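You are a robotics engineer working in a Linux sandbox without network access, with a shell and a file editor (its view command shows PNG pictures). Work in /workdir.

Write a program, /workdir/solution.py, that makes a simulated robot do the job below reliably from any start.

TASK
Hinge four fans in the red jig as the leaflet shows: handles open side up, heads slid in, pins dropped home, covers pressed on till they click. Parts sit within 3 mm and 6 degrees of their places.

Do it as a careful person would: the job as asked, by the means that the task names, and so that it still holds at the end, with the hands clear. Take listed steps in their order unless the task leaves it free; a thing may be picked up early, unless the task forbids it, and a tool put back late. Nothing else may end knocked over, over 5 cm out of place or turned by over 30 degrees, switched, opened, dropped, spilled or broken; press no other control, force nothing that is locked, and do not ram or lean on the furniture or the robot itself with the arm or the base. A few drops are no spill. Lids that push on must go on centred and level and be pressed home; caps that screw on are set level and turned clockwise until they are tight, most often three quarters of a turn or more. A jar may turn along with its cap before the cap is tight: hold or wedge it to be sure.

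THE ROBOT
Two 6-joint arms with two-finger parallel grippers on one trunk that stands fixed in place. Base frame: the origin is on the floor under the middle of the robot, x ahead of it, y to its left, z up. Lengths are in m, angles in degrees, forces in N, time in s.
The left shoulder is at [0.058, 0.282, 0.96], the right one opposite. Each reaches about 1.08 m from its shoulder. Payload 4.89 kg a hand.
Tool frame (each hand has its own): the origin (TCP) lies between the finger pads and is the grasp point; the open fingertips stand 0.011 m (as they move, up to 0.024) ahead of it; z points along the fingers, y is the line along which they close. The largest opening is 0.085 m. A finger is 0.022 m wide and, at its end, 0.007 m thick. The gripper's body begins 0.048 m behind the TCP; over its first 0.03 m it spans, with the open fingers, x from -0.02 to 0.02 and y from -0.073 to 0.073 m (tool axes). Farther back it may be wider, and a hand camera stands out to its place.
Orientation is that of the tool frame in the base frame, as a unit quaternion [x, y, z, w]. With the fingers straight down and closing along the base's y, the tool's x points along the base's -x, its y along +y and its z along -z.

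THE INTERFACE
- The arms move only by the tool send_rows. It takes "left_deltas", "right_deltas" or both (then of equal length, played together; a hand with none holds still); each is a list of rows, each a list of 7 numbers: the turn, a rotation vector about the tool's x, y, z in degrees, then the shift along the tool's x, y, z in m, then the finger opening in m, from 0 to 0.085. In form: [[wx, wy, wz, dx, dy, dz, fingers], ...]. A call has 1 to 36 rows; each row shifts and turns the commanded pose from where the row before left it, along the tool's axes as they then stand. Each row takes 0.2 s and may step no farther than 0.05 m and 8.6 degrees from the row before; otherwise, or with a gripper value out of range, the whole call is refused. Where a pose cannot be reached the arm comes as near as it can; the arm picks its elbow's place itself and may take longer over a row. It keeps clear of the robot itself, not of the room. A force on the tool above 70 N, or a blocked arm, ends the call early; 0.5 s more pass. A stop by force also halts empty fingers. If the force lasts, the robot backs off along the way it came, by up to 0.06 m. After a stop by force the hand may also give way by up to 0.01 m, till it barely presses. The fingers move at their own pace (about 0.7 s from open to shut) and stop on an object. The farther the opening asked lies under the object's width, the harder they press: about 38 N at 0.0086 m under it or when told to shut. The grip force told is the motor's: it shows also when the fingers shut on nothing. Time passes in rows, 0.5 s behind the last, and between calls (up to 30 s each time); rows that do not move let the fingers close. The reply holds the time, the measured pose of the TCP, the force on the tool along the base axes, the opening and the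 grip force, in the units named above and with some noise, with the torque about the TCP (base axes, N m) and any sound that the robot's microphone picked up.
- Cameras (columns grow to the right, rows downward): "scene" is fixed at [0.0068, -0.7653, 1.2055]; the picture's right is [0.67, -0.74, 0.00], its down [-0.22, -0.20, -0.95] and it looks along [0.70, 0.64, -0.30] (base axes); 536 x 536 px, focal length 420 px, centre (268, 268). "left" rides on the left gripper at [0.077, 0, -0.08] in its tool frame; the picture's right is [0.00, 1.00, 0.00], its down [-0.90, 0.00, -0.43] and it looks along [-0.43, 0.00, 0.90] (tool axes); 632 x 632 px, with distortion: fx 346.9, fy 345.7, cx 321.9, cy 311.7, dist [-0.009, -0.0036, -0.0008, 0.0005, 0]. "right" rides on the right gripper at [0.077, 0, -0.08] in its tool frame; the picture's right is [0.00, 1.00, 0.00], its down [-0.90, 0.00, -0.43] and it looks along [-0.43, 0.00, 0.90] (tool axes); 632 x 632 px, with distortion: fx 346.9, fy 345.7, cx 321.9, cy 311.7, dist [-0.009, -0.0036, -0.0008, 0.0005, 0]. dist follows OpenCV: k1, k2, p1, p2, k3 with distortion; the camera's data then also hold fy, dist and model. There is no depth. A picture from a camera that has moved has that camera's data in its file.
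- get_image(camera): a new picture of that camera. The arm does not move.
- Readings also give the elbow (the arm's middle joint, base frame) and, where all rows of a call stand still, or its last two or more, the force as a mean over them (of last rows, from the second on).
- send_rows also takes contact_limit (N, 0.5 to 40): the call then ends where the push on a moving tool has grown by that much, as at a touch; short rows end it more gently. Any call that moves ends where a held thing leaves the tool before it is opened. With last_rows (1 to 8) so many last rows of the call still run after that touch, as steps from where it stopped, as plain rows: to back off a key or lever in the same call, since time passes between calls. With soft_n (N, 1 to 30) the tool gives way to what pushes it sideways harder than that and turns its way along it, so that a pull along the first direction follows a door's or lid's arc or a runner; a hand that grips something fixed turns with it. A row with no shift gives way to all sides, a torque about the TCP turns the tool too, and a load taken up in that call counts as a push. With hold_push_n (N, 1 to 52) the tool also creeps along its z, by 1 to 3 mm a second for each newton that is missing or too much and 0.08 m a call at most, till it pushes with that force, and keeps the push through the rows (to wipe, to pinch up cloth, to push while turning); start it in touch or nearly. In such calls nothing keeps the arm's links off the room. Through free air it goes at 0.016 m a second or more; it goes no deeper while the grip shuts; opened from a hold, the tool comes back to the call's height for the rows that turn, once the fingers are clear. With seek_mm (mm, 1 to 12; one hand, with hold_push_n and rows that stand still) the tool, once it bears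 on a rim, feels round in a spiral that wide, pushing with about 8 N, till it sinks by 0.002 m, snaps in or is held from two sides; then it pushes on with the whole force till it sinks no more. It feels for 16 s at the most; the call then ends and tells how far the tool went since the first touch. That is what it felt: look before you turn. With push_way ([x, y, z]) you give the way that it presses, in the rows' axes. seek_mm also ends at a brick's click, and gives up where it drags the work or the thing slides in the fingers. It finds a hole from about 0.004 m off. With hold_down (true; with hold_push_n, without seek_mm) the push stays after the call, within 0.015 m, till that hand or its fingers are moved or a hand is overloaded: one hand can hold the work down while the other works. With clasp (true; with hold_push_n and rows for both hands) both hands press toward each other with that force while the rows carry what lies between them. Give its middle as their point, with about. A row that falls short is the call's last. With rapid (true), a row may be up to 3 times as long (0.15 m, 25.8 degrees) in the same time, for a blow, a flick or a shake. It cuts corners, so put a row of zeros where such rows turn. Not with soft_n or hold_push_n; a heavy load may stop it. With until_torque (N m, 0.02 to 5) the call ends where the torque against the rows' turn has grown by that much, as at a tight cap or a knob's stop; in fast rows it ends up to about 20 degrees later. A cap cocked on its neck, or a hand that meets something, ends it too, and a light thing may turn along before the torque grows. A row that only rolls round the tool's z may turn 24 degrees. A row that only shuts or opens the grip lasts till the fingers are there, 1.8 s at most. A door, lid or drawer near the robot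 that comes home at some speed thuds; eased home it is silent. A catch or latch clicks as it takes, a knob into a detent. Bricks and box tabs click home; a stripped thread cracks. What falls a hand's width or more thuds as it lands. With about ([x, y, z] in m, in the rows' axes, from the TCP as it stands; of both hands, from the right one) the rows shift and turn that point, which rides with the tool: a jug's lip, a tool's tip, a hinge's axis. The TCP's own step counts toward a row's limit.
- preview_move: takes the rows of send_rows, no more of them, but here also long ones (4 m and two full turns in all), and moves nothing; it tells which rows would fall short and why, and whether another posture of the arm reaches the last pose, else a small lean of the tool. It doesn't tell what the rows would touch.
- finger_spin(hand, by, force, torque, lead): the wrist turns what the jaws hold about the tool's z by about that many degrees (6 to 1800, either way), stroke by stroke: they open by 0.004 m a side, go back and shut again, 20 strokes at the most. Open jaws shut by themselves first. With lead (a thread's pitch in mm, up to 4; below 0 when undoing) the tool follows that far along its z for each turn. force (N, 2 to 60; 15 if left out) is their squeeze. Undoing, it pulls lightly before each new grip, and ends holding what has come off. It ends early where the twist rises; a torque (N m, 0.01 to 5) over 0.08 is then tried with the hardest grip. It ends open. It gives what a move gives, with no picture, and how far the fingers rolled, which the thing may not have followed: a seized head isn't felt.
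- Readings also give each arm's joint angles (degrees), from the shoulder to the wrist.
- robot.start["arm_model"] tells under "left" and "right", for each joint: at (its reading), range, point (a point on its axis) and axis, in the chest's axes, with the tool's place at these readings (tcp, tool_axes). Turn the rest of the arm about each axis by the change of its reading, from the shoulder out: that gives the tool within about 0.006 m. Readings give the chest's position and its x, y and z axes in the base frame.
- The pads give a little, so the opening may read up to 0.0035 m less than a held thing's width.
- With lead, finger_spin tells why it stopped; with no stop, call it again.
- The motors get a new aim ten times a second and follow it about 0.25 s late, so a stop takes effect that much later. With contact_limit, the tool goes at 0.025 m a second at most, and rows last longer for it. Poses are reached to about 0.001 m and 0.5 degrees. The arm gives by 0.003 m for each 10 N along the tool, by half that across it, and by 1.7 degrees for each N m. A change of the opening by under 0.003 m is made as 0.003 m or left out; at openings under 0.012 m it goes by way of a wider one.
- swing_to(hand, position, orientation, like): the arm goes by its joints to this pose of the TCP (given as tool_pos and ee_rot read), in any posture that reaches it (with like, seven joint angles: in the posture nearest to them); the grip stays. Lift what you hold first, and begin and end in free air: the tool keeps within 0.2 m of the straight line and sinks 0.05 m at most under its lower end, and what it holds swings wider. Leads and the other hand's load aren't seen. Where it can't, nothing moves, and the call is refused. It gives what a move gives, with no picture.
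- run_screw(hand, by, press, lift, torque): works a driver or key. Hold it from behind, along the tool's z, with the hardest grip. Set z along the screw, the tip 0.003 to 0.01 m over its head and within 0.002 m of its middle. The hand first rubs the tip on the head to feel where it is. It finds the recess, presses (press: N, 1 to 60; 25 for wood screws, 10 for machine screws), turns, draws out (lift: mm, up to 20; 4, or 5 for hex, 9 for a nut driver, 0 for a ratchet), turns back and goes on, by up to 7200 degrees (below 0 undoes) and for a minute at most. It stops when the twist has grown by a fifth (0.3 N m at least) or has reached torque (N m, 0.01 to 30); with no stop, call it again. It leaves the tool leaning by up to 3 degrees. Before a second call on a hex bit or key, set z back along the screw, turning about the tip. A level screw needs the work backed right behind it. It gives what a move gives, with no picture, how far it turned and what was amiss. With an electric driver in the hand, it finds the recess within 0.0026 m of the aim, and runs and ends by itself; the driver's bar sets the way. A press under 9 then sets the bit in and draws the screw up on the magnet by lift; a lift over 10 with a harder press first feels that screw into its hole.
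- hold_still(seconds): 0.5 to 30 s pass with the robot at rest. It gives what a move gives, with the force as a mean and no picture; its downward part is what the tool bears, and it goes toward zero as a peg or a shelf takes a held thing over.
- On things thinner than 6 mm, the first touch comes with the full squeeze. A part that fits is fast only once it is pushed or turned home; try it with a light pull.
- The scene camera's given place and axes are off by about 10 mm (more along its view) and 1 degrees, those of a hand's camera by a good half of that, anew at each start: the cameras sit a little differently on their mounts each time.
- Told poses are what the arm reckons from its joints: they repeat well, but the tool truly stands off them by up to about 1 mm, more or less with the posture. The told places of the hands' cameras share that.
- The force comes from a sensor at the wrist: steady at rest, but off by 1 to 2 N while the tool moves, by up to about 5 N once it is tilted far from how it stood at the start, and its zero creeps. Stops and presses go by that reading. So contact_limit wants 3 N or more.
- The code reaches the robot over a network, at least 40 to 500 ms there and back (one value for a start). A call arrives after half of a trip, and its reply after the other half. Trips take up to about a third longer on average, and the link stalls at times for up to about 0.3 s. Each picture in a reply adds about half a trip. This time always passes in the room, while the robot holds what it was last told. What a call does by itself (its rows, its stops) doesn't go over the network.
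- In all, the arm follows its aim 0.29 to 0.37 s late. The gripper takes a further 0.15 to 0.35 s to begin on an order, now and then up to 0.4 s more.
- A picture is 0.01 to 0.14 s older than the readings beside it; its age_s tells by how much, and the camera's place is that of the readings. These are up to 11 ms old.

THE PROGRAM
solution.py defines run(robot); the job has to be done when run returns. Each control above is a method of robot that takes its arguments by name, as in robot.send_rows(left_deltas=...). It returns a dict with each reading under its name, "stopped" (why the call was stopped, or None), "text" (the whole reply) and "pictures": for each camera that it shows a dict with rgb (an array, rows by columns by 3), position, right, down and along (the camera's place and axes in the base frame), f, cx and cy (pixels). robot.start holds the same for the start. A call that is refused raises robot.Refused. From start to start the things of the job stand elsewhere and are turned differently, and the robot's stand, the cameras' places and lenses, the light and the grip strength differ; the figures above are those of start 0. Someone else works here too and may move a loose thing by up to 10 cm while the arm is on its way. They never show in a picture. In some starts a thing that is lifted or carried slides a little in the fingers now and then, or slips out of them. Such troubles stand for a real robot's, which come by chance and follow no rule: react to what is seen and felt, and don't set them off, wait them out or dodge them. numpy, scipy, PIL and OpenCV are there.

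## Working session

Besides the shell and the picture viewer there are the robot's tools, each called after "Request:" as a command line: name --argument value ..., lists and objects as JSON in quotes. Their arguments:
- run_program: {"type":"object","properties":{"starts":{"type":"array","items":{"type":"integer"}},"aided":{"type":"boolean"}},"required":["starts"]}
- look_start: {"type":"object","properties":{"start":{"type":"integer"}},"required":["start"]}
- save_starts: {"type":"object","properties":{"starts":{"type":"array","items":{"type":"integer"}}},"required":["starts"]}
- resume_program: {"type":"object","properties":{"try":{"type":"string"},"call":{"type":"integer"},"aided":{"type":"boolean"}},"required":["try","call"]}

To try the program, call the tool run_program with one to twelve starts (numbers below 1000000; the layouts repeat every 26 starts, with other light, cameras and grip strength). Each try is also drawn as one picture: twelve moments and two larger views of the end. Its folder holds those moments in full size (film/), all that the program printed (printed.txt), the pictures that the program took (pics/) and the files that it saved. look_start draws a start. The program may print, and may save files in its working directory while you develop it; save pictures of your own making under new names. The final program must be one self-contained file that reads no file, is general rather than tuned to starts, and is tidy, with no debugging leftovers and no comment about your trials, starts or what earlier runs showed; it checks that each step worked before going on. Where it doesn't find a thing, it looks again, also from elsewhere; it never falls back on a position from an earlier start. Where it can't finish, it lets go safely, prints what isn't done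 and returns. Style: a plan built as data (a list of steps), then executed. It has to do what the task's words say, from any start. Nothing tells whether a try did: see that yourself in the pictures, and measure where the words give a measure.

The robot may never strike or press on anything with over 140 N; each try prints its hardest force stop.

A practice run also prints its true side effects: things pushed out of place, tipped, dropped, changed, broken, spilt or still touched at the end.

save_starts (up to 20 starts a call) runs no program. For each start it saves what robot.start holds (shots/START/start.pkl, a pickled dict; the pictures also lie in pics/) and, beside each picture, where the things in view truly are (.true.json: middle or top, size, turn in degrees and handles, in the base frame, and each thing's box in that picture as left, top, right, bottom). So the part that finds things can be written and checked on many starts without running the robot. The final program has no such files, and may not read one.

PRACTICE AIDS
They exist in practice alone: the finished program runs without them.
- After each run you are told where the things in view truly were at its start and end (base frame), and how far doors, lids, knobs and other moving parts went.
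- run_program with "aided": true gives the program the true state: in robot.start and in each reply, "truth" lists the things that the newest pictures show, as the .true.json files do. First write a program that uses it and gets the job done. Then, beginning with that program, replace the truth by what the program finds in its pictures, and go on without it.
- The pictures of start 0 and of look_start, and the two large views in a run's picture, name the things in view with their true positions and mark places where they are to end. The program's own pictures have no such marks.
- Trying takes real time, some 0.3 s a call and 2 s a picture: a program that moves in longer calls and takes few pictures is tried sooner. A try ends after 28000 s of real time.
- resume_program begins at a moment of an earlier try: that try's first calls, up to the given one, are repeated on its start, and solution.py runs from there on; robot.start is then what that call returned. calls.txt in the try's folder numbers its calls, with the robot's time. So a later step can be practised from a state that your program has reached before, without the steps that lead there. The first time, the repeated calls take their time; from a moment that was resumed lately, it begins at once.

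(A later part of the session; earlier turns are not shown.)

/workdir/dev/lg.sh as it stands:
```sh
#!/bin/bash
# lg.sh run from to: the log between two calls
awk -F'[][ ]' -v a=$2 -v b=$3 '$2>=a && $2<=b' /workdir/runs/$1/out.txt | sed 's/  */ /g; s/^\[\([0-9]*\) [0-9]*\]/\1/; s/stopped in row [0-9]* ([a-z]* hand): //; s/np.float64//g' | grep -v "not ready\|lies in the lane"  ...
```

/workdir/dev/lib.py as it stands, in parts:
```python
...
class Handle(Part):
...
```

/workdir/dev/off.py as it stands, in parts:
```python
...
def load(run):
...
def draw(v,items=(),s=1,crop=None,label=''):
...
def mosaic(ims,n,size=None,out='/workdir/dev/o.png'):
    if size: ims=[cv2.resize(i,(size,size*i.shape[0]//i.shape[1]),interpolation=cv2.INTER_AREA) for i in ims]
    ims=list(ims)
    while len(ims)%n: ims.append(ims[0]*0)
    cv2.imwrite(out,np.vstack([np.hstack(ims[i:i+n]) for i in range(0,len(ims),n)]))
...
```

Request:
run_program --starts '[41,43,44,45,46,47,48,49,50,51,52,53]'

```text
start 41: the program ran to its end; ended at 1210 s after 482 calls; force stops 0; side effects: none; picture: runs/036_start41/film.png
truly, at the start (base frame, m): open fan handle middle [0.789, 0.202, 0.779], turned 94.0 degrees; loose fan head middle [0.772, -0.549, 0.792], turned -3.0 degrees; hinge pin middle [0.657, -0.281, 0.78], turned -93.0 degrees; open fan handle middle [0.817, 0.002, 0.779], turned 171.0 degrees; loose fan head middle [0.897, -0.554, 0.792], turned -3.0 degrees; hinge pin middle [0.655, -0.321, 0.78], turned -93.0 degrees; open fan handle middle [0.935, 0.092, 0.779], turned -77.0 degrees; loose fan head middle [0.768, -0.639, 0.792], turned -3.0 degrees; hinge pin middle [0.654, -0.361, 0.78], turned -93.0 degrees; open fan handle middle [0.828, 0.084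, 0.779], turned -4.0 degrees; loose fan head middle [0.893, -0.644, 0.792], turned -3.0 degrees; hinge pin middle [0.652, -0.401, 0.78], turned -93.0 degrees; grey handle cover middle [0.674, -0.036, 0.774], turned -10.0 degrees; grey handle cover middle [0.682, 0.014, 0.774], turned -9.0 degrees; grey handle cover middle [0.69, 0.064, 0.774], turned -9.0 degrees; grey handle cover middle [0.699, 0.115, 0.774], turned -10.0 degrees
truly, at the end (base frame, m): open fan handle middle [0.759, -0.225, 0.794], turned 0.0 degrees; loose fan head middle [0.836, -0.139, 0.794], turned 0.0 degrees; open fan handle middle [0.759, -0.405, 0.794], turned 0.0 degrees; loose fan head middle [0.836, -0.229, 0.794], turned -1.0 degrees; open fan handle middle [0.76, -0.135, 0.794], turned 0.0 degrees; loose fan head middle [0.836, -0.319, 0.794], turned 0.0 degrees; open fan handle middle [0.759, -0.315, 0.794], turned 0.0 degrees; loose fan head middle [0.836, -0.409, 0.794], turned 0.0 degrees; grey handle cover middle [0.759, -0.405, 0.814], turned 0.0 degrees; grey handle cover middle [0.759, -0.315, 0.814], turned 0.0 degrees; grey handle cover middle [0.759, -0.225, 0.814], turned 1.0 degrees; grey handle cover middle [0.759, -0.135, 0.814], turned 1.0 degrees; spray bottle middle [0.77, 0.35, 0.895], turned -90.0 degrees; pin block middle [0.655, -0.341, 0.769], turned -93.0 degrees
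truly, parts that move: kitchen scale tare button slides from 0 (shut) to 2 (open) mm: -0 at the start, -0 to -0 on the way, -0 at the end; spray bottle trigger turns from 0 (shut) to 20 (open) degrees: -0 at the start, -0 to -0 on the way, -0 at the end; carton flap turns from 0 (shut) to 150 (open) degrees: 100 at the start, 100 to 100 on the way, 100 at the end

start 43: the program ran to its end; ended at 1006 s after 426 calls; force stops 0; side effects: none; picture: runs/036_start43/film.png
truly, at the start (base frame, m): open fan handle middle [0.85, 0.105, 0.779], turned 169.0 degrees; loose fan head middle [0.765, -0.387, 0.792], turned 9.0 degrees; hinge pin middle [0.638, -0.012, 0.78], turned -81.0 degrees; open fan handle middle [0.764, 0.34, 0.779], turned -166.0 degrees; loose fan head middle [0.889, -0.368, 0.792], turned 9.0 degrees; hinge pin middle [0.644, -0.051, 0.78], turned -81.0 degrees; open fan handle middle [0.887, 0.19, 0.779], turned -27.0 degrees; loose fan head middle [0.779, -0.476, 0.792], turned 9.0 degrees; hinge pin middle [0.65, -0.091, 0.78], turned -81.0 degrees; open fan handle middle [0.967, 0.349, 0.779], turned -17.0 degrees; loose fan head middle [0.903, -0.456, 0.792], turned 9.0 degrees; hinge pin middle [0.656, -0.13, 0.78], turned -81.0 degrees; grey handle cover middle [0.692, 0.111, 0.774], turned -4.0 degrees; grey handle cover middle [0.696, 0.161, 0.774], turned -4.0 degrees; grey handle cover middle [0.699, 0.212, 0.774], turned -4.0 degrees; grey handle cover middle [0.703, 0.263, 0.774], turned -5.0 degrees
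truly, at the end (base frame, m): open fan handle middle [0.759, -0.255, 0.794], turned -1.0 degrees; loose fan head middle [0.836, -0.08, 0.794], turned 0.0 degrees; open fan handle middle [0.758, -0.075, 0.794], turned 0.0 degrees; loose fan head middle [0.836, 0.01, 0.794], turned 0.0 degrees; open fan handle middle [0.759, -0.165, 0.794], turned 0.0 degrees; loose fan head middle [0.836, -0.26, 0.794], turned 0.0 degrees; open fan handle middle [0.759, 0.015, 0.794], turned 0.0 degrees; loose fan head middle [0.836, -0.17, 0.794], turned 0.0 degrees; grey handle cover middle [0.759, -0.255, 0.814], turned -1.0 degrees; grey handle cover middle [0.759, -0.165, 0.814], turned 0.0 degrees; grey handle cover middle [0.758, -0.075, 0.814], turned 0.0 degrees; grey handle cover middle [0.759, 0.015, 0.814], turned 0.0 degrees; spray bottle middle [0.77, 0.5, 0.895], turned -90.0 degrees
truly, parts that move: spray bottle trigger turns from 0 (shut) to 20 (open) degrees: -0 at the start, -0 to -0 on the way, -0 at the end; kitchen scale tare button slides from 0 (shut) to 2 (open) mm: -0 at the start, -0 to -0 on the way, -0 at the end; carton flap turns from 0 (shut) to 150 (open) degrees: 100 at the start, 100 to 100 on the way, 100 at the end

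start 44: the program ran to its end; ended at 809 s after 345 calls; force stops 0; side effects: none; picture: runs/036_start44/film.png
truly, at the start (base frame, m): open fan handle middle [0.77, 0.043, 0.779], turned -180.0 degrees; loose fan head middle [0.617, -0.498, 0.792], turned -3.0 degrees; hinge pin middle [0.574, -0.182, 0.78], turned -80.0 degrees; open fan handle middle [0.73, 0.151, 0.779], turned 59.0 degrees; loose fan head middle [0.742, -0.504, 0.792], turned -3.0 degrees; hinge pin middle [0.581, -0.221, 0.78], turned -80.0 degrees; open fan handle middle [0.909, 0.252, 0.779], turned 152.0 degrees; loose fan head middle [0.613, -0.588, 0.792], turned -3.0 degrees; hinge pin middle [0.587, -0.261, 0.78], turned -80.0 degrees; open fan handle middle [0.898, 0.171, 0.779], turned -3.0 degrees; loose fan head middle [0.738, -0.594, 0.792], turned -3.0 degrees; hinge pin middle [0.594, -0.3, 0.78], turned -80.0 degrees; grey handle cover middle [0.616, 0.011, 0.774], turned -2.0 degrees; grey handle cover middle [0.617, 0.062, 0.774], turned -1.0 degrees; grey handle cover middle [0.618, 0.113, 0.774], turned -1.0 degrees; grey handle cover middle [0.62, 0.164, 0.774], turned -3.0 degrees
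truly, at the end (base frame, m): open fan handle middle [0.709, -0.355, 0.794], turned -1.0 degrees; loose fan head middle [0.786, -0.179, 0.794], turned 1.0 degrees; open fan handle middle [0.709, -0.265, 0.794], turned 0.0 degrees; loose fan head middle [0.786, -0.09, 0.794], turned -1.0 degrees; open fan handle middle [0.709, -0.085, 0.794], turned 0.0 degrees; loose fan head middle [0.786, -0.36, 0.794], turned 1.0 degrees; hinge pin middle [0.755, -0.355, 0.797], turned -62.0 degrees; open fan handle middle [0.709, -0.175, 0.794], turned 0.0 degrees; loose fan head middle [0.786, -0.27, 0.794], turned 0.0 degrees; grey handle cover middle [0.709, -0.355, 0.814], turned -1.0 degrees; grey handle cover middle [0.709, -0.265, 0.814], turned 0.0 degrees; grey handle cover middle [0.709, -0.175, 0.814], turned 0.0 degrees; grey handle cover middle [0.709, -0.085, 0.814], turned 0.0 degrees; spray bottle trigger middle [0.72, 0.437, 0.985], turned to -0.0 degrees (shut 0.0, open 20.0); spray bottle middle [0.72, 0.4, 0.895], turned -90.0 degrees; pin block middle [0.584, -0.241, 0.769], turned -80.0 degrees
truly, parts that move: spray bottle trigger turns from 0 (shut) to 20 (open) degrees: -0 at the start, -0 to -0 on the way, -0 at the end; kitchen scale tare button slides from 0 (shut) to 2 (open) mm: -0 at the start, -0 to -0 on the way, -0 at the end; fan head turns from 0 (shut) to 80 (open) degrees: -0 at the start, -0 to -0 on the way, -0 at the end

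start 45: the program ran to its end; ended at 818 s after 374 calls; force stops 0; side effects: none; picture: runs/036_start45/film.png
truly, at the start (base frame, m): open fan handle middle [0.851, 0.139, 0.779], turned 0.0 degrees; loose fan head middle [0.801, -0.378, 0.792], turned 6.0 degrees; hinge pin middle [0.685, -0.042, 0.78], turned -99.0 degrees; open fan handle middle [0.993, 0.161, 0.779], turned -8.0 degrees; loose fan head middle [0.925, -0.366, 0.792], turned 6.0 degrees; hinge pin middle [0.679, -0.081, 0.78], turned -99.0 degrees; open fan handle middle [0.878, 0.224, 0.779], turned -7.0 degrees; loose fan head middle [0.81, -0.468, 0.792], turned 6.0 degrees; hinge pin middle [0.674, -0.121, 0.78], turned -99.0 degrees; open fan handle middle [0.991, 0.313, 0.779], turned -175.0 degrees; loose fan head middle [0.934, -0.455, 0.792], turned 6.0 degrees; hinge pin middle [0.668, -0.16, 0.78], turned -99.0 degrees; grey handle cover middle [0.711, 0.129, 0.774], turned -1.0 degrees; grey handle cover middle [0.712, 0.18, 0.774], turned -1.0 degrees; grey handle cover middle [0.714, 0.231, 0.774], turned -1.0 degrees; grey handle cover middle [0.715, 0.282, 0.774], turned -2.0 degrees
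truly, at the end (base frame, m): open fan handle middle [0.808, -0.256, 0.794], turned 0.0 degrees; loose fan head middle [0.886, -0.08, 0.794], turned 0.0 degrees; open fan handle middle [0.809, -0.076, 0.794], turned 0.0 degrees; loose fan head middle [0.886, 0.01, 0.794], turned 0.0 degrees; open fan handle middle [0.809, -0.165, 0.794], turned 0.0 degrees; loose fan head middle [0.886, -0.26, 0.794], turned 0.0 degrees; open fan handle middle [0.809, 0.014, 0.794], turned 0.0 degrees; loose fan head middle [0.886, -0.17, 0.794], turned 0.0 degrees; grey handle cover middle [0.808, -0.256, 0.814], turned 0.0 degrees; grey handle cover middle [0.809, -0.165, 0.814], turned 0.0 degrees; grey handle cover middle [0.809, -0.075, 0.814], turned 0.0 degrees; grey handle cover middle [0.809, 0.014, 0.814], turned 0.0 degrees; spray bottle trigger middle [0.82, 0.536, 0.985], turned to -0.0 degrees (shut 0.0, open 20.0); spray bottle middle [0.82, 0.5, 0.895], turned -90.0 degrees
truly, parts that move: kitchen scale tare button slides from 0 (shut) to 2 (open) mm: -0 at the start, -0 to -0 on the way, -0 at the end; spray bottle trigger turns from 0 (shut) to 20 (open) degrees: -0 at the start, -0 to -0 on the way, -0 at the end; fan head turns from 0 (shut) to 80 (open) degrees: -0 at the start, -0 to -0 on the way, -0 at the end

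start 46: the program ran to its end; ended at 899 s after 406 calls; force stops 0; side effects: none; picture: runs/036_start46/film.png
truly, at the start (base frame, m): open fan handle middle [0.895, 0.041, 0.779], turned -5.0 degrees; loose fan head middle [0.708, -0.471, 0.792], turned 3.0 degrees; hinge pin middle [0.696, -0.123, 0.78], turned -90.0 degrees; open fan handle middle [0.993, 0.128, 0.779], turned -21.0 degrees; loose fan head middle [0.832, -0.465, 0.792], turned 3.0 degrees; hinge pin middle [0.696, -0.163, 0.78], turned -90.0 degrees; open fan handle middle [0.916, 0.236, 0.779], turned 90.0 degrees; loose fan head middle [0.712, -0.561, 0.792], turned 3.0 degrees; hinge pin middle [0.696, -0.203, 0.78], turned -90.0 degrees; open fan handle middle [0.853, 0.18, 0.779], turned 82.0 degrees; loose fan head middle [0.837, -0.555, 0.792], turned 3.0 degrees; hinge pin middle [0.696, -0.243, 0.78], turned -90.0 degrees; grey handle cover middle [0.744, 0.033, 0.774], turned -7.0 degrees; grey handle cover middle [0.75, 0.083, 0.774], turned -6.0 degrees; grey handle cover middle [0.757, 0.134, 0.774], turned -7.0 degrees; grey handle cover middle [0.763, 0.185, 0.774], turned -8.0 degrees
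truly, at the end (base frame, m): open fan handle middle [0.809, -0.355, 0.794], turned 0.0 degrees; loose fan head middle [0.886, -0.18, 0.794], turned 0.0 degrees; open fan handle middle [0.809, -0.175, 0.794], turned 0.0 degrees; loose fan head middle [0.886, -0.09, 0.794], turned 0.0 degrees; open fan handle middle [0.808, -0.085, 0.794], turned 0.0 degrees; loose fan head middle [0.886, -0.36, 0.794], turned 1.0 degrees; open fan handle middle [0.809, -0.265, 0.794], turned 0.0 degrees; loose fan head middle [0.886, -0.27, 0.794], turned 0.0 degrees; grey handle cover middle [0.809, -0.355, 0.814], turned 0.0 degrees; grey handle cover middle [0.809, -0.265, 0.814], turned 0.0 degrees; grey handle cover middle [0.809, -0.175, 0.814], turned 1.0 degrees; grey handle cover middle [0.808, -0.085, 0.814], turned 0.0 degrees; spray bottle middle [0.82, 0.4, 0.895], turned -90.0 degrees
truly, parts that move: kitchen scale tare button slides from 0 (shut) to 2 (open) mm: -0 at the start, -0 to -0 on the way, -0 at the end; spray bottle trigger turns from 0 (shut) to 20 (open) degrees: -0 at the start, -0 to -0 on the way, -0 at the end

start 47: the program ran to its end; ended at 811 s after 359 calls; force stops 0; side effects: none; picture: runs/036_start47/film.png
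truly, at the start (base frame, m): open fan handle middle [0.956, 0.194, 0.779], turned -156.0 degrees; loose fan head middle [0.733, -0.49, 0.792], turned -6.0 degrees; hinge pin middle [0.629, -0.245, 0.78], turned -79.0 degrees; open fan handle middle [0.861, 0.028, 0.779], turned -43.0 degrees; loose fan head middle [0.858, -0.503, 0.792], turned -6.0 degrees; hinge pin middle [0.636, -0.285, 0.78], turned -79.0 degrees; open fan handle middle [0.905, 0.109, 0.779], turned 6.0 degrees; loose fan head middle [0.724, -0.58, 0.792], turned -6.0 degrees; hinge pin middle [0.644, -0.324, 0.78], turned -79.0 degrees; open fan handle middle [0.799, 0.209, 0.779], turned 117.0 degrees; loose fan head middle [0.848, -0.593, 0.792], turned -6.0 degrees; hinge pin middle [0.652, -0.363, 0.78], turned -79.0 degrees; grey handle cover middle [0.691, 0.033, 0.774], turned 6.0 degrees; grey handle cover middle [0.685, 0.084, 0.774], turned 7.0 degrees; grey handle cover middle [0.68, 0.134, 0.774], turned 7.0 degrees; grey handle cover middle [0.674, 0.185, 0.774], turned 5.0 degrees
truly, at the end (base frame, m): open fan handle middle [0.759, -0.085, 0.794], turned 0.0 degrees; loose fan head middle [0.836, -0.09, 0.794], turned -1.0 degrees; open fan handle middle [0.759, -0.355, 0.794], turned 0.0 degrees; loose fan head middle [0.836, -0.179, 0.794], turned -2.0 degrees; open fan handle middle [0.759, -0.265, 0.794], turned 0.0 degrees; loose fan head middle [0.836, -0.359, 0.794], turned 0.0 degrees; open fan handle middle [0.759, -0.175, 0.794], turned 0.0 degrees; loose fan head middle [0.836, -0.27, 0.794], turned -1.0 degrees; grey handle cover middle [0.759, -0.355, 0.814], turned 0.0 degrees; grey handle cover middle [0.759, -0.265, 0.814], turned 0.0 degrees; grey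 handle cover middle [0.759, -0.175, 0.814], turned 1.0 degrees; grey handle cover middle [0.759, -0.085, 0.814], turned 0.0 degrees; spray bottle middle [0.77, 0.4, 0.895], turned -90.0 degrees; pin block middle [0.64, -0.304, 0.769], turned -79.0 degrees
truly, parts that move: kitchen scale tare button slides from 0 (shut) to 2 (open) mm: -0 at the start, -0 to -0 on the way, -0 at the end; carton flap turns from 0 (shut) to 150 (open) degrees: 100 at the start, 100 to 100 on the way, 100 at the end

start 48: the program ran to its end; ended at 771 s after 363 calls; force stops 0; side effects: none; picture: runs/036_start48/film.png
truly, at the start (base frame, m): open fan handle middle [0.924, 0.106, 0.779], turned -6.0 degrees; loose fan head middle [0.776, -0.396, 0.792], turned 0.0 degrees; hinge pin middle [0.686, -0.003, 0.78], turned -91.0 degrees; open fan handle middle [0.901, 0.175, 0.779], turned -4.0 degrees; loose fan head middle [0.901, -0.396, 0.792], turned 0.0 degrees; hinge pin middle [0.685, -0.043, 0.78], turned -91.0 degrees; open fan handle middle [0.747, 0.362, 0.779], turned 103.0 degrees; loose fan head middle [0.776, -0.486, 0.792], turned 0.0 degrees; hinge pin middle [0.685, -0.083, 0.78], turned -91.0 degrees; open fan handle middle [0.977, 0.277, 0.779], turned -92.0 degrees; loose fan head middle [0.901, -0.486, 0.792], turned 0.0 degrees; hinge pin middle [0.685, -0.123, 0.78], turned -91.0 degrees; grey handle cover middle [0.735, 0.109, 0.774], turned 0.0 degrees; grey handle cover middle [0.735, 0.16, 0.774], turned 0.0 degrees; grey handle cover middle [0.735, 0.211, 0.774], turned 0.0 degrees; grey handle cover middle [0.735, 0.262, 0.774], turned -1.0 degrees
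truly, at the end (base frame, m): open fan handle middle [0.809, -0.255, 0.794], turned 0.0 degrees; loose fan head middle [0.886, -0.079, 0.794], turned 0.0 degrees; open fan handle middle [0.809, -0.165, 0.794], turned 0.0 degrees; loose fan head middle [0.886, 0.01, 0.794], turned 0.0 degrees; open fan handle middle [0.809, -0.075, 0.794], turned 0.0 degrees; loose fan head middle [0.886, -0.259, 0.794], turned 0.0 degrees; open fan handle middle [0.809, 0.015, 0.794], turned 0.0 degrees; loose fan head middle [0.886, -0.169, 0.794], turned 0.0 degrees; grey handle cover middle [0.809, -0.255, 0.814], turned 1.0 degrees; grey handle cover middle [0.809, -0.165, 0.814], turned 0.0 degrees; grey handle cover middle [0.809, -0.075, 0.814], turned 0.0 degrees; grey handle cover middle [0.809, 0.015, 0.814], turned 0.0 degrees; spray bottle middle [0.82, 0.5, 0.895], turned -90.0 degrees
truly, parts that move: kitchen scale tare button slides from 0 (shut) to 2 (open) mm: -0 at the start, -0 to -0 on the way, -0 at the end; spray bottle trigger turns from 0 (shut) to 20 (open) degrees: -0 at the start, -0 to -0 on the way, -0 at the end

start 49: the program ran to its end; ended at 933 s after 411 calls; force stops 0; side effects: none; picture: runs/036_start49/film.png
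truly, at the start (base frame, m): open fan handle middle [0.865, 0.013, 0.779], turned -21.0 degrees; loose fan head middle [0.699, -0.488, 0.792], turned -7.0 degrees; hinge pin middle [0.632, -0.072, 0.78], turned -80.0 degrees; open fan handle middle [0.784, 0.196, 0.779], turned -102.0 degrees; loose fan head middle [0.823, -0.504, 0.792], turned -7.0 degrees; hinge pin middle [0.64, -0.111, 0.78], turned -80.0 degrees; open fan handle middle [0.904, 0.113, 0.779], turned 4.0 degrees; loose fan head middle [0.688, -0.578, 0.792], turned -7.0 degrees; hinge pin middle [0.647, -0.151, 0.78], turned -80.0 degrees; open fan handle middle [0.994, 0.243, 0.779], turned -73.0 degrees; loose fan head middle [0.812, -0.593, 0.792], turned -7.0 degrees; hinge pin middle [0.654, -0.19, 0.78], turned -80.0 degrees; grey handle cover middle [0.673, 0.039, 0.774], turned 2.0 degrees; grey handle cover middle [0.672, 0.09, 0.774], turned 2.0 degrees; grey handle cover middle [0.67, 0.141, 0.774], turned 2.0 degrees; grey handle cover middle [0.669, 0.192, 0.774], turned 1.0 degrees
truly, at the end (base frame, m): open fan handle middle [0.759, -0.355, 0.794], turned 0.0 degrees; loose fan head middle [0.836, -0.179, 0.794], turned 0.0 degrees; open fan handle middle [0.759, -0.265, 0.794], turned 0.0 degrees; loose fan head middle [0.836, -0.09, 0.794], turned 0.0 degrees; open fan handle middle [0.759, -0.175, 0.794], turned 0.0 degrees; loose fan head middle [0.836, -0.36, 0.794], turned 0.0 degrees; open fan handle middle [0.759, -0.085, 0.794], turned 0.0 degrees; loose fan head middle [0.836, -0.27, 0.794], turned 0.0 degrees; grey handle cover middle [0.759, -0.355, 0.814], turned 0.0 degrees; grey handle cover middle [0.759, -0.265, 0.814], turned 0.0 degrees; grey handle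 cover middle [0.759, -0.175, 0.814], turned 0.0 degrees; grey handle cover middle [0.759, -0.085, 0.814], turned 0.0 degrees; spray bottle middle [0.77, 0.4, 0.895], turned -90.0 degrees
truly, parts that move: kitchen scale tare button slides from 0 (shut) to 2 (open) mm: -0 at the start, -0 to -0 on the way, -0 at the end; spray bottle trigger turns from 0 (shut) to 20 (open) degrees: -0 at the start, -0 to -0 on the way, -0 at the end

start 50: the program ran to its end; ended at 1204 s after 486 calls; force stops 0; side effects: none; picture: runs/036_start50/film.png
truly, at the start (base frame, m): open fan handle middle [0.847, -0.003, 0.779], turned 0.0 degrees; loose fan head middle [0.772, -0.489, 0.792], turned 4.0 degrees; hinge pin middle [0.657, -0.18, 0.78], turned -94.0 degrees; open fan handle middle [0.826, 0.043, 0.779], turned -1.0 degrees; loose fan head middle [0.897, -0.48, 0.792], turned 4.0 degrees; hinge pin middle [0.654, -0.22, 0.78], turned -94.0 degrees; open fan handle middle [0.917, 0.107, 0.779], turned 1.0 degrees; loose fan head middle [0.779, -0.579, 0.792], turned 4.0 degrees; hinge pin middle [0.652, -0.26, 0.78], turned -94.0 degrees; open fan handle middle [0.949, 0.147, 0.779], turned -177.0 degrees; loose fan head middle [0.903, -0.57, 0.792], turned 4.0 degrees; hinge pin middle [0.649, -0.299, 0.78], turned -94.0 degrees; grey handle cover middle [0.671, 0.016, 0.774], turned -1.0 degrees; grey handle cover middle [0.672, 0.067, 0.774], turned -1.0 degrees; grey handle cover middle [0.673, 0.118, 0.774], turned -1.0 degrees; grey handle cover middle [0.674, 0.169, 0.774], turned -2.0 degrees
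truly, at the end (base frame, m): open fan handle middle [0.759, -0.355, 0.794], turned 0.0 degrees; loose fan head middle [0.836, -0.18, 0.794], turned -1.0 degrees; open fan handle middle [0.759, -0.265, 0.794], turned 0.0 degrees; loose fan head middle [0.836, -0.089, 0.794], turned 0.0 degrees; open fan handle middle [0.759, -0.175, 0.794], turned 0.0 degrees; loose fan head middle [0.836, -0.27, 0.794], turned 0.0 degrees; open fan handle middle [0.759, -0.085, 0.794], turned 0.0 degrees; loose fan head middle [0.836, -0.36, 0.794], turned 0.0 degrees; grey handle cover middle [0.759, -0.355, 0.814], turned 1.0 degrees; grey handle cover middle [0.759, -0.265, 0.814], turned 1.0 degrees; grey handle cover middle [0.759, -0.175, 0.814], turned 1.0 degrees; grey handle cover middle [0.759, -0.085, 0.814], turned 0.0 degrees; spray bottle middle [0.77, 0.4, 0.895], turned -90.0 degrees; pin block middle [0.653, -0.24, 0.769], turned -94.0 degrees
truly, parts that move: kitchen scale tare button slides from 0 (shut) to 2 (open) mm: -0 at the start, -0 to -0 on the way, -0 at the end; spray bottle trigger turns from 0 (shut) to 20 (open) degrees: -0 at the start, -0 to -0 on the way, -0 at the end; carton flap turns from 0 (shut) to 150 (open) degrees: 100 at the start, 100 to 100 on the way, 100 at the end

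start 51: the program ran to its end; ended at 1009 s after 445 calls; force stops 0; side effects: none; picture: runs/036_start51/film.png
truly, at the start (base frame, m): open fan handle middle [0.937, 0.298, 0.779], turned -68.0 degrees; loose fan head middle [0.707, -0.363, 0.792], turned -8.0 degrees; hinge pin middle [0.643, -0.075, 0.78], turned -88.0 degrees; open fan handle middle [0.839, 0.164, 0.779], turned 2.0 degrees; loose fan head middle [0.831, -0.381, 0.792], turned -8.0 degrees; hinge pin middle [0.645, -0.115, 0.78], turned -88.0 degrees; open fan handle middle [0.838, 0.21, 0.779], turned 2.0 degrees; loose fan head middle [0.695, -0.452, 0.792], turned -8.0 degrees; hinge pin middle [0.646, -0.155, 0.78], turned -88.0 degrees; open fan handle middle [0.825, 0.336, 0.779], turned 56.0 degrees; loose fan head middle [0.818, -0.47, 0.792], turned -8.0 degrees; hinge pin middle [0.648, -0.195, 0.78], turned -88.0 degrees; grey handle cover middle [0.684, 0.135, 0.774], turned -9.0 degrees; grey handle cover middle [0.692, 0.185, 0.774], turned -9.0 degrees; grey handle cover middle [0.7, 0.236, 0.774], turned -9.0 degrees; grey handle cover middle [0.708, 0.286, 0.774], turned -10.0 degrees
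truly, at the end (base frame, m): open fan handle middle [0.759, 0.015, 0.794], turned 0.0 degrees; loose fan head middle [0.836, -0.079, 0.794], turned 0.0 degrees; open fan handle middle [0.759, -0.255, 0.794], turned 0.0 degrees; loose fan head middle [0.836, 0.011, 0.794], turned 0.0 degrees; open fan handle middle [0.759, -0.165, 0.794], turned 0.0 degrees; loose fan head middle [0.837, -0.259, 0.794], turned 0.0 degrees; open fan handle middle [0.759, -0.075, 0.794], turned 0.0 degrees; loose fan head middle [0.836, -0.17, 0.794], turned -1.0 degrees; grey handle cover middle [0.759, -0.255, 0.814], turned 0.0 degrees; grey handle cover middle [0.759, -0.165, 0.814], turned 0.0 degrees; grey handle cover middle [0.759, -0.075, 0.814], turned 0.0 degrees; grey handle cover middle [0.759, 0.015, 0.814], turned 0.0 degrees; spray bottle trigger middle [0.77, 0.536, 0.985], turned to -0.0 degrees (shut 0.0, open 20.0); spray bottle middle [0.77, 0.5, 0.895], turned -90.0 degrees
truly, parts that move: kitchen scale tare button slides from 0 (shut) to 2 (open) mm: -0 at the start, -0 to -0 on the way, -0 at the end; spray bottle trigger turns from 0 (shut) to 20 (open) degrees: -0 at the start, -0 to -0 on the way, -0 at the end

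start 52: the program ran to its end; ended at 968 s after 381 calls; force stops 0; side effects: none; picture: runs/036_start52/film.png
truly, at the start (base frame, m): open fan handle middle [0.908, 0.061, 0.779], turned 168.0 degrees; loose fan head middle [0.781, -0.412, 0.792], turned -2.0 degrees; hinge pin middle [0.685, -0.184, 0.78], turned -80.0 degrees; open fan handle middle [0.914, 0.118, 0.779], turned 0.0 degrees; loose fan head middle [0.906, -0.418, 0.792], turned -2.0 degrees; hinge pin middle [0.691, -0.224, 0.78], turned -80.0 degrees; open fan handle middle [1.023, 0.201, 0.779], turned 62.0 degrees; loose fan head middle [0.778, -0.502, 0.792], turned -2.0 degrees; hinge pin middle [0.698, -0.263, 0.78], turned -80.0 degrees; open fan handle middle [0.918, 0.305, 0.779], turned 175.0 degrees; loose fan head middle [0.902, -0.508, 0.792], turned -2.0 degrees; hinge pin middle [0.705, -0.303, 0.78], turned -80.0 degrees; grey handle cover middle [0.739, 0.076, 0.774], turned 2.0 degrees; grey handle cover middle [0.738, 0.127, 0.774], turned 2.0 degrees; grey handle cover middle [0.736, 0.178, 0.774], turned 2.0 degrees; grey handle cover middle [0.735, 0.229, 0.774], turned 1.0 degrees
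truly, at the end (base frame, m): open fan handle middle [0.809, -0.305, 0.794], turned 0.0 degrees; loose fan head middle [0.886, -0.129, 0.794], turned 0.0 degrees; open fan handle middle [0.809, -0.215, 0.794], turned 0.0 degrees; loose fan head middle [0.886, -0.039, 0.794], turned 0.0 degrees; open fan handle middle [0.809, -0.125, 0.794], turned 0.0 degrees; loose fan head middle [0.886, -0.31, 0.794], turned -1.0 degrees; open fan handle middle [0.809, -0.035, 0.794], turned 0.0 degrees; loose fan head middle [0.886, -0.219, 0.794], turned 0.0 degrees; grey handle cover middle [0.809, -0.305, 0.814], turned 0.0 degrees; grey handle cover middle [0.809, -0.215, 0.814], turned 0.0 degrees; grey handle cover middle [0.809, -0.125, 0.814], turned 0.0 degrees; grey handle cover middle [0.809, -0.035, 0.814], turned 0.0 degrees; spray bottle trigger middle [0.82, 0.486, 0.985], turned to -0.0 degrees (shut 0.0, open 20.0); spray bottle middle [0.82, 0.45, 0.895], turned -90.0 degrees
truly, parts that move: kitchen scale tare button slides from 0 (shut) to 2 (open) mm: -0 at the start, -0 to -0 on the way, -0 at the end; spray bottle trigger turns from 0 (shut) to 20 (open) degrees: -0 at the start, -0 to -0 on the way, -0 at the end

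start 53: the program ran to its end; ended at 947 s after 368 calls; force stops 0; side effects: none; picture: runs/036_start53/film.png
truly, at the start (base frame, m): open fan handle middle [0.911, 0.05, 0.779], turned 0.0 degrees; loose fan head middle [0.819, -0.448, 0.792], turned 12.0 degrees; hinge pin middle [0.689, -0.178, 0.78], turned -100.0 degrees; open fan handle middle [0.877, 0.112, 0.779], turned 29.0 degrees; loose fan head middle [0.941, -0.422, 0.792], turned 12.0 degrees; hinge pin middle [0.682, -0.217, 0.78], turned -100.0 degrees; open fan handle middle [1.063, 0.175, 0.779], turned -111.0 degrees; loose fan head middle [0.838, -0.536, 0.792], turned 12.0 degrees; hinge pin middle [0.675, -0.257, 0.78], turned -100.0 degrees; open fan handle middle [0.926, 0.266, 0.779], turned -121.0 degrees; loose fan head middle [0.96, -0.51, 0.792], turned 12.0 degrees; hinge pin middle [0.668, -0.296, 0.78], turned -100.0 degrees; grey handle cover middle [0.733, 0.069, 0.774], turned 1.0 degrees; grey handle cover middle [0.732, 0.12, 0.774], turned 1.0 degrees; grey handle cover middle [0.731, 0.171, 0.774], turned 1.0 degrees; grey handle cover middle [0.731, 0.222, 0.774], turned 0.0 degrees
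truly, at the end (base frame, m): open fan handle middle [0.809, -0.305, 0.794], turned 0.0 degrees; loose fan head middle [0.886, -0.129, 0.794], turned 0.0 degrees; open fan handle middle [0.809, -0.215, 0.794], turned 0.0 degrees; loose fan head middle [0.886, -0.04, 0.794], turned 0.0 degrees; open fan handle middle [0.809, -0.035, 0.794], turned 0.0 degrees; loose fan head middle [0.886, -0.31, 0.794], turned 0.0 degrees; open fan handle middle [0.809, -0.125, 0.794], turned 0.0 degrees; loose fan head middle [0.886, -0.22, 0.794], turned 1.0 degrees; grey handle cover middle [0.809, -0.305, 0.814], turned 0.0 degrees; grey handle cover middle [0.809, -0.215, 0.814], turned 0.0 degrees; grey handle cover middle [0.809, -0.125, 0.814], turned 0.0 degrees; grey handle cover middle [0.809, -0.035, 0.814], turned 1.0 degrees; spray bottle middle [0.82, 0.45, 0.895], turned -90.0 degrees
truly, parts that move: kitchen scale tare button slides from 0 (shut) to 2 (open) mm: -0 at the start, -0 to -0 on the way, -0 at the end; spray bottle trigger turns from 0 (shut) to 20 (open) degrees: -0 at the start, -0 to -0 on the way, -0 at the end
```

```bash
cd /workdir; for r in runs/036*; do echo "== ${r##*/} $(tail -1 $r/out.txt)"; grep -E "TROUBLE|Error|force on the tool rose|blocked|DRAG|HAND_O|  no " $r/out.txt | sed 's/  */ /g; s/^\[\([0-9]*\) [0-9]*\]/\1/' | cut -c1-110 | uniq | head -8; done
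```

```text
== 036_start41 [482 1210] RESULT 32 of 32
61 TROUBLE the handle did not come up with the hand
98 TROUBLE the handle did not come up with the hand
153 TROUBLE the handle did not come up with the hand
224 TROUBLE the right arm was held up: stopped in row 16 (right hand): the held thing left the tool; the comma
244 HAND_OVER
281 TROUBLE the head is not where it was
445 TROUBLE the cover does not lie in its seat
== 036_start43 [426 1006] RESULT 32 of 32
112 TROUBLE the left arm was held up: stopped in row 16 (left hand): the held thing left the tool; the command
132 HAND_OVER
174 TROUBLE the head did not come up with the hand
300 TROUBLE the right arm was held up: stopped in row 24 (right hand): the held thing left the tool; the comma
== 036_start44 [345 809] RESULT 32 of 32
== 036_start45 [374 818] RESULT 32 of 32
74 TROUBLE the handle is not where it was
== 036_start46 [406 899] RESULT 32 of 32
120 TROUBLE the left arm was held up: stopped in row 30 (left hand): the held thing left the tool; the command
339 TROUBLE the right arm was held up: stopped in row 13 (right hand): the held thing left the tool; the comma
== 036_start47 [359 811] RESULT 32 of 32
== 036_start48 [363 771] RESULT 32 of 32
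== 036_start49 [411 933] RESULT 32 of 32
190 TROUBLE the right arm was held up: stopped in row 19 (right hand): the held thing left the tool; the comma
210 HAND_OVER
== 036_start50 [486 1204] RESULT 32 of 32
59 TROUBLE the handle did not come up with the hand
192 TROUBLE the right arm was held up: stopped in row 19 (right hand): the held thing left the tool; the comma
206 no head v60-64 [ -81. -220. 15.] 
216 no head v65-69 [ -50. -250. 15.] 
226 no head v70-74 [-50. 0. 15.] 
236 no head v75-79 [ -50. -500. 15.] 
246 no head v80-84 [ 200. -250. 15.] 
273 HAND_OVER
== 036_start51 [445 1009] RESULT 32 of 32
144 TROUBLE the handle does not go in
183 TROUBLE the right arm was held up: stopped in row 26 (right hand): the held thing left the tool; the comma
384 TROUBLE the cover does not lie in its seat
== 036_start52 [381 968] RESULT 32 of 32
88 TROUBLE the handle is not where it was
== 036_start53 [368 947] RESULT 32 of 32
```

```bash
cd /workdir; W=150 dev/lg.sh 036_start41 52 61; echo; W=150 dev/lg.sh 036_start41 88 98;  echo; W=150 dev/lg.sh 036_start41 437 466; echo ======; W=150 N=14 dev/lg.sh 036_start51 98 116; echo; W=150 dev/lg.sh 036_start51 374 405
```

```text
52 survey handle [(175, 363, 0, -77), (58, 272, -1, 171), (30, 471, 0, 94), (69, 354, 0, -4)]
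52 STEP mount handle -135.0
52 grip handle right cost 0.9 at [ 58. 272.5 -0.7 -0.1 -0. 171.1] start 0.0 10.0 hold 54 0.0 lean 0
57 see handle v25 [ 57.5 271.7 -1.1 -0.1 0.1 171.2] d [ 0.34 0.87 -0.46 -0.01 0.11 0.09] sc 1.0 94
61 right STOP the held thing left the tool at [ 57.19 271.61 71.76] F [-0.2 -0.1 -0.1] w 11.8
61 TROUBLE the handle did not come up with the hand

88 ease left -0.02 [ 0.61 -0.11 -0.04] F [-0.6 0. 0. ]
89 ease left 0.55 [-0.19 -0.05 0.56] F [-0.7 -1.1 2.3]
92 see handle v34 [ -0.1 -134.5 14.9 0. 0. -0. ] d [-0.31 0.45 -0.08 -0.01 0.03 -0.09] sc 1.0 94
92 STEP mount handle -45.0
92 grip handle right cost 1.0 at [ 69. 354. -0.6 0.1 -0. -4.4] start 0.0 10.0 hold 56 0.0 lean 12
94 see handle v35 [ 68.3 353.8 -1.2 -0. 0.1 -4.4] d [-0.68 -0.26 -0.62 -0.07 0.13 -0.02] sc 1.0 137
98 right STOP the held thing left the tool at [ 65.74 354.03 74.44] F [-0.4 0.2 -0.8] w 12.6
98 TROUBLE the handle did not come up with the hand

438 load cover v120 d [ 0.14 -0.02 -2.05 -0.29 -0.21 -0.12] sc [0.93, 0.93] w 20.4
438 see handle v120 [-0.5 45. 14.5 -0.1 -0. 0.6] d [-0.12 -0.21 0.15 0.02 0.02 0.05] sc 1.0 44
439 ease left 0.46 [ 0.25 -0.47 0.56] F [-1.3 0.1 0.3]
440 ease left 0.29 [ 0.15 -0.6 0.26] F [-1.1 0.2 0.7]
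441 ease left 0.48 [ 0.12 -0.45 0.43] F [-0.7 0.2 0.8]
445 see handle v121 [-0.5 45. 14.5 -0.1 -0. 0.6] d [-0. 0. -0. 0. -0. 0.] sc 0.0 0
445 see cover v121 [ 3.1 45.1 59.1 0. 0.9 0.5] d [ 3.6 -0.04 2.29 0.08 0.92 -0.03] sc 0.76 46
445 LOSE cover None [ 3.1 45.1 59.1 0. 0.9 0.5] does not lie in its seat (0.76, 46)
445 TROUBLE the cover does not lie in its seat
445 STEP mount cover 45.0
445 SEARCH cover [ 3.1 45.1 59.1 0. 0.9 0.5] from v 122
455 FOUND cover v122-126 [ 3. 45. 15.] [-0.6 44.8 58. 5.2 -0. 0.6]
455 STEP press_home cover 45.0
457 right STOP touch at [-0.45 45. 81.94] F [-1. 0.1 1.5] w 0.0
458 right heard: snap at [ 0.15 45.09 80.14] F [-8.1 -1.1 28.9] w 0.0
459 press 30 N: height over seat -0.9
459 STEP mount cover 135.0
459 grip cover right cost 1.3 at [-60.3 384.9 16.7 -0. -0. -10.5] start 0.0 10.0 hold 48 0.0 lean 0
461 see cover v127 [-61.7 384.6 16.4 -0. 0. -10.4] d [-1.37 -0.57 -0.32 -0. 0.02 0.02] sc 1.0 46
466 load cover v128 d [ 1.33 0.62 -0.68 -0.13 0.17 0.04] sc [0.88, 0.88] w 20.4
======
100 see handle v36 [-0.8 45.6 14.8 -0. 0.1 0.1] d [-1.1 0.13 -0.13 -0.03 0.02 0.05] sc 0.99 119
100 STEP mount handle 135.0
100 grip handle left cost 1.7 at [177.1 417.7 0.2 0.1 -0. -67.7] start 0.3 13.850000000000001 hold 52 0.0 lean 14
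103 see handle v37 [177.5 417.9 -0.1 0.1 0. -67.7] d [ 0.02 0.42 -0.29 -0.03 0.04 -0.02] sc 0.93 96
108 load handle v38 d [ 0.06 0.55 1.22 0.32 -0.09 -0.13] sc [1.0, 1.0] w 21.2
112 load handle v39 d [ -4.8 -0.08 -13.8 0.37 1.03 -0.99] sc [0.79, 0.78] w 21.6
113 ease left 2.82 [-0.87 -0.96 -3.5 ] F [-0.7 0. 2.2]
116 load handle v40 d [-0.03 0.4 0.04 0.62 0.05 0.08] sc [0.8, 0.79] w 21.6

374 load cover v98 d [ 0.05 -0.29 -0.04 -0.11 -0.11 -0. ] sc [0.94, 0.94] w 20.4
377 load cover v99 d [ 0.45 -0.14 0.01 -0.03 0.6 0. ] sc [0.86, 0.83] w 20.4
377 see handle v99 [ 0.4 -44.8 15.2 0.1 0.2 0.5] d [-0.21 0.2 0.06 0.14 0.1 0.04] sc 0.95 62
378 ease left 0.0 [-1.16 0.01 -0.31] F [-0.2 -0.1 0.8]
379 ease left 0.05 [-0.54 0.41 -0.01] F [-0.3 0.2 0.6]
380 ease left 0.18 [-0.63 0.25 0.03] F [-0.2 -0.1 0.8]
384 see handle v100 [ 0.4 -44.8 15.2 0.1 0.2 0.5] d [ 0. 0. 0. -0. 0. 0.] sc 0.7 16
384 see cover v100 [ 5. -45.1 58.7 0.2 0. 0.1] d [ 4.45 -0.27 1.19 0.04 -0.15 -0.36] sc 0.82 40
384 LOSE cover None [ 5. -45.1 58.7 0.2 0. 0.1] does not lie in its seat (0.82, 40)
384 TROUBLE the cover does not lie in its seat
384 STEP mount cover -45.0
384 SEARCH cover [ 5. -45.1 58.7 0.2 0. 0.1] from v 101
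394 FOUND cover v101-105 [ 5. -45. 15.] [ 0.4 -44.5 58.6 -3.1 -0. 0.3]
394 STEP press_home cover -45.0
396 right STOP touch at [ 1.14 -44.64 81.97] F [-0.6 -0.2 1.9] w 0.0
397 right heard: snap at [ 0.74 -44.34 80.07] F [-6. -1. 28.8] w 0.0
398 press 30 N: height over seat -1.69
398 STEP mount cover 45.0
398 grip cover left cost 1.2 at [-59.2 355.7 16.3 -0. 0. -8.6] start 0.0 10.0 hold 48 0.0 lean 0
401 see cover v106 [-59. 356. 16.5 -0. 0. -8.7] d [ 0.09 0.29 0.11 -0. 0.01 -0.08] sc 1.0 46
```

```bash
cd /workdir; W=130 N=16 dev/lg.sh 036_start51 117 160 | cut -c1-130; cd dev; python3 - <<'E'
from off import *
V=load('036_start51')
ims=[]
for n in (38,39,40):
    v=V[n]; f=[f for f in v.fits if f[0]=='handle']; print(n,[(round(x[2],2),x[3]) for x in f])
    ims.append(draw(v,[(Handle.shape,f[0][1] if n!=39 else f[1][1])],2,300))
mosaic(ims,3,520)
E
```

```text
117 ease left -0.21 [-0.29 -0.06 -0.2 ] F [ 0.4 -0.1 -1. ]
118 left STOP touch at [ 6.57 135.68 84.29] F [ 0.1 -0.1 0.4] w 21.6
118 ease left 12.28 [ 0.23 -0.46 12.29] F [ 0.1 -0.1 0.4]
122 load handle v41 d [ 0.08 0.43 -0.02 0.64 -0.12 0.05] sc [0.82, 0.8] w 21.6
123 ease left -0.17 [-0.08 0.23 -0.16] F [ 0.1 0.7 -1.3]
124 left STOP touch at [ 6.37 136.58 84.29] F [-0.3 0.3 1.1] w 21.6
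124 ease left 12.12 [ 0.04 -0.16 12.13] F [-0.3 0.3 1.1]
128 load handle v42 d [-0.02 0.44 0.03 0.67 0.05 0. ] sc [0.83, 0.82] w 21.6
129 ease left 0.45 [0.37 0.09 0.42] F [ 0.7 0.3 -0.9]
130 left STOP touch at [ 6.47 135.58 84.49] F [ 0.9 0. -0.1] w 21.6
130 ease left 12.5 [ 0.19 0.09 12.5 ] F [ 0.9 0. -0.1]
134 load handle v43 d [ 0.01 0.49 0.02 0.72 -0.01 0.02] sc [0.86, 0.87] w 21.6
135 ease left 0.19 [-0.42 -0.06 0.15] F [ 0.5 0.1 -0.9]
136 left STOP touch at [ 7.77 136.88 84.49] F [ 0.1 -0.1 0.7] w 21.6
136 ease left 12.62 [ 0.69 0.34 12.64] F [ 0.1 -0.1 0.7]
140 load handle v44 d [-0.06 0.76 0.06 1.12 0.08 -0.04] sc [0.93, 0.93] w 21.6Traceback (most recent call last):
  File "<stdin>", line 5, in <module>
IndexError: tuple index out of range
```

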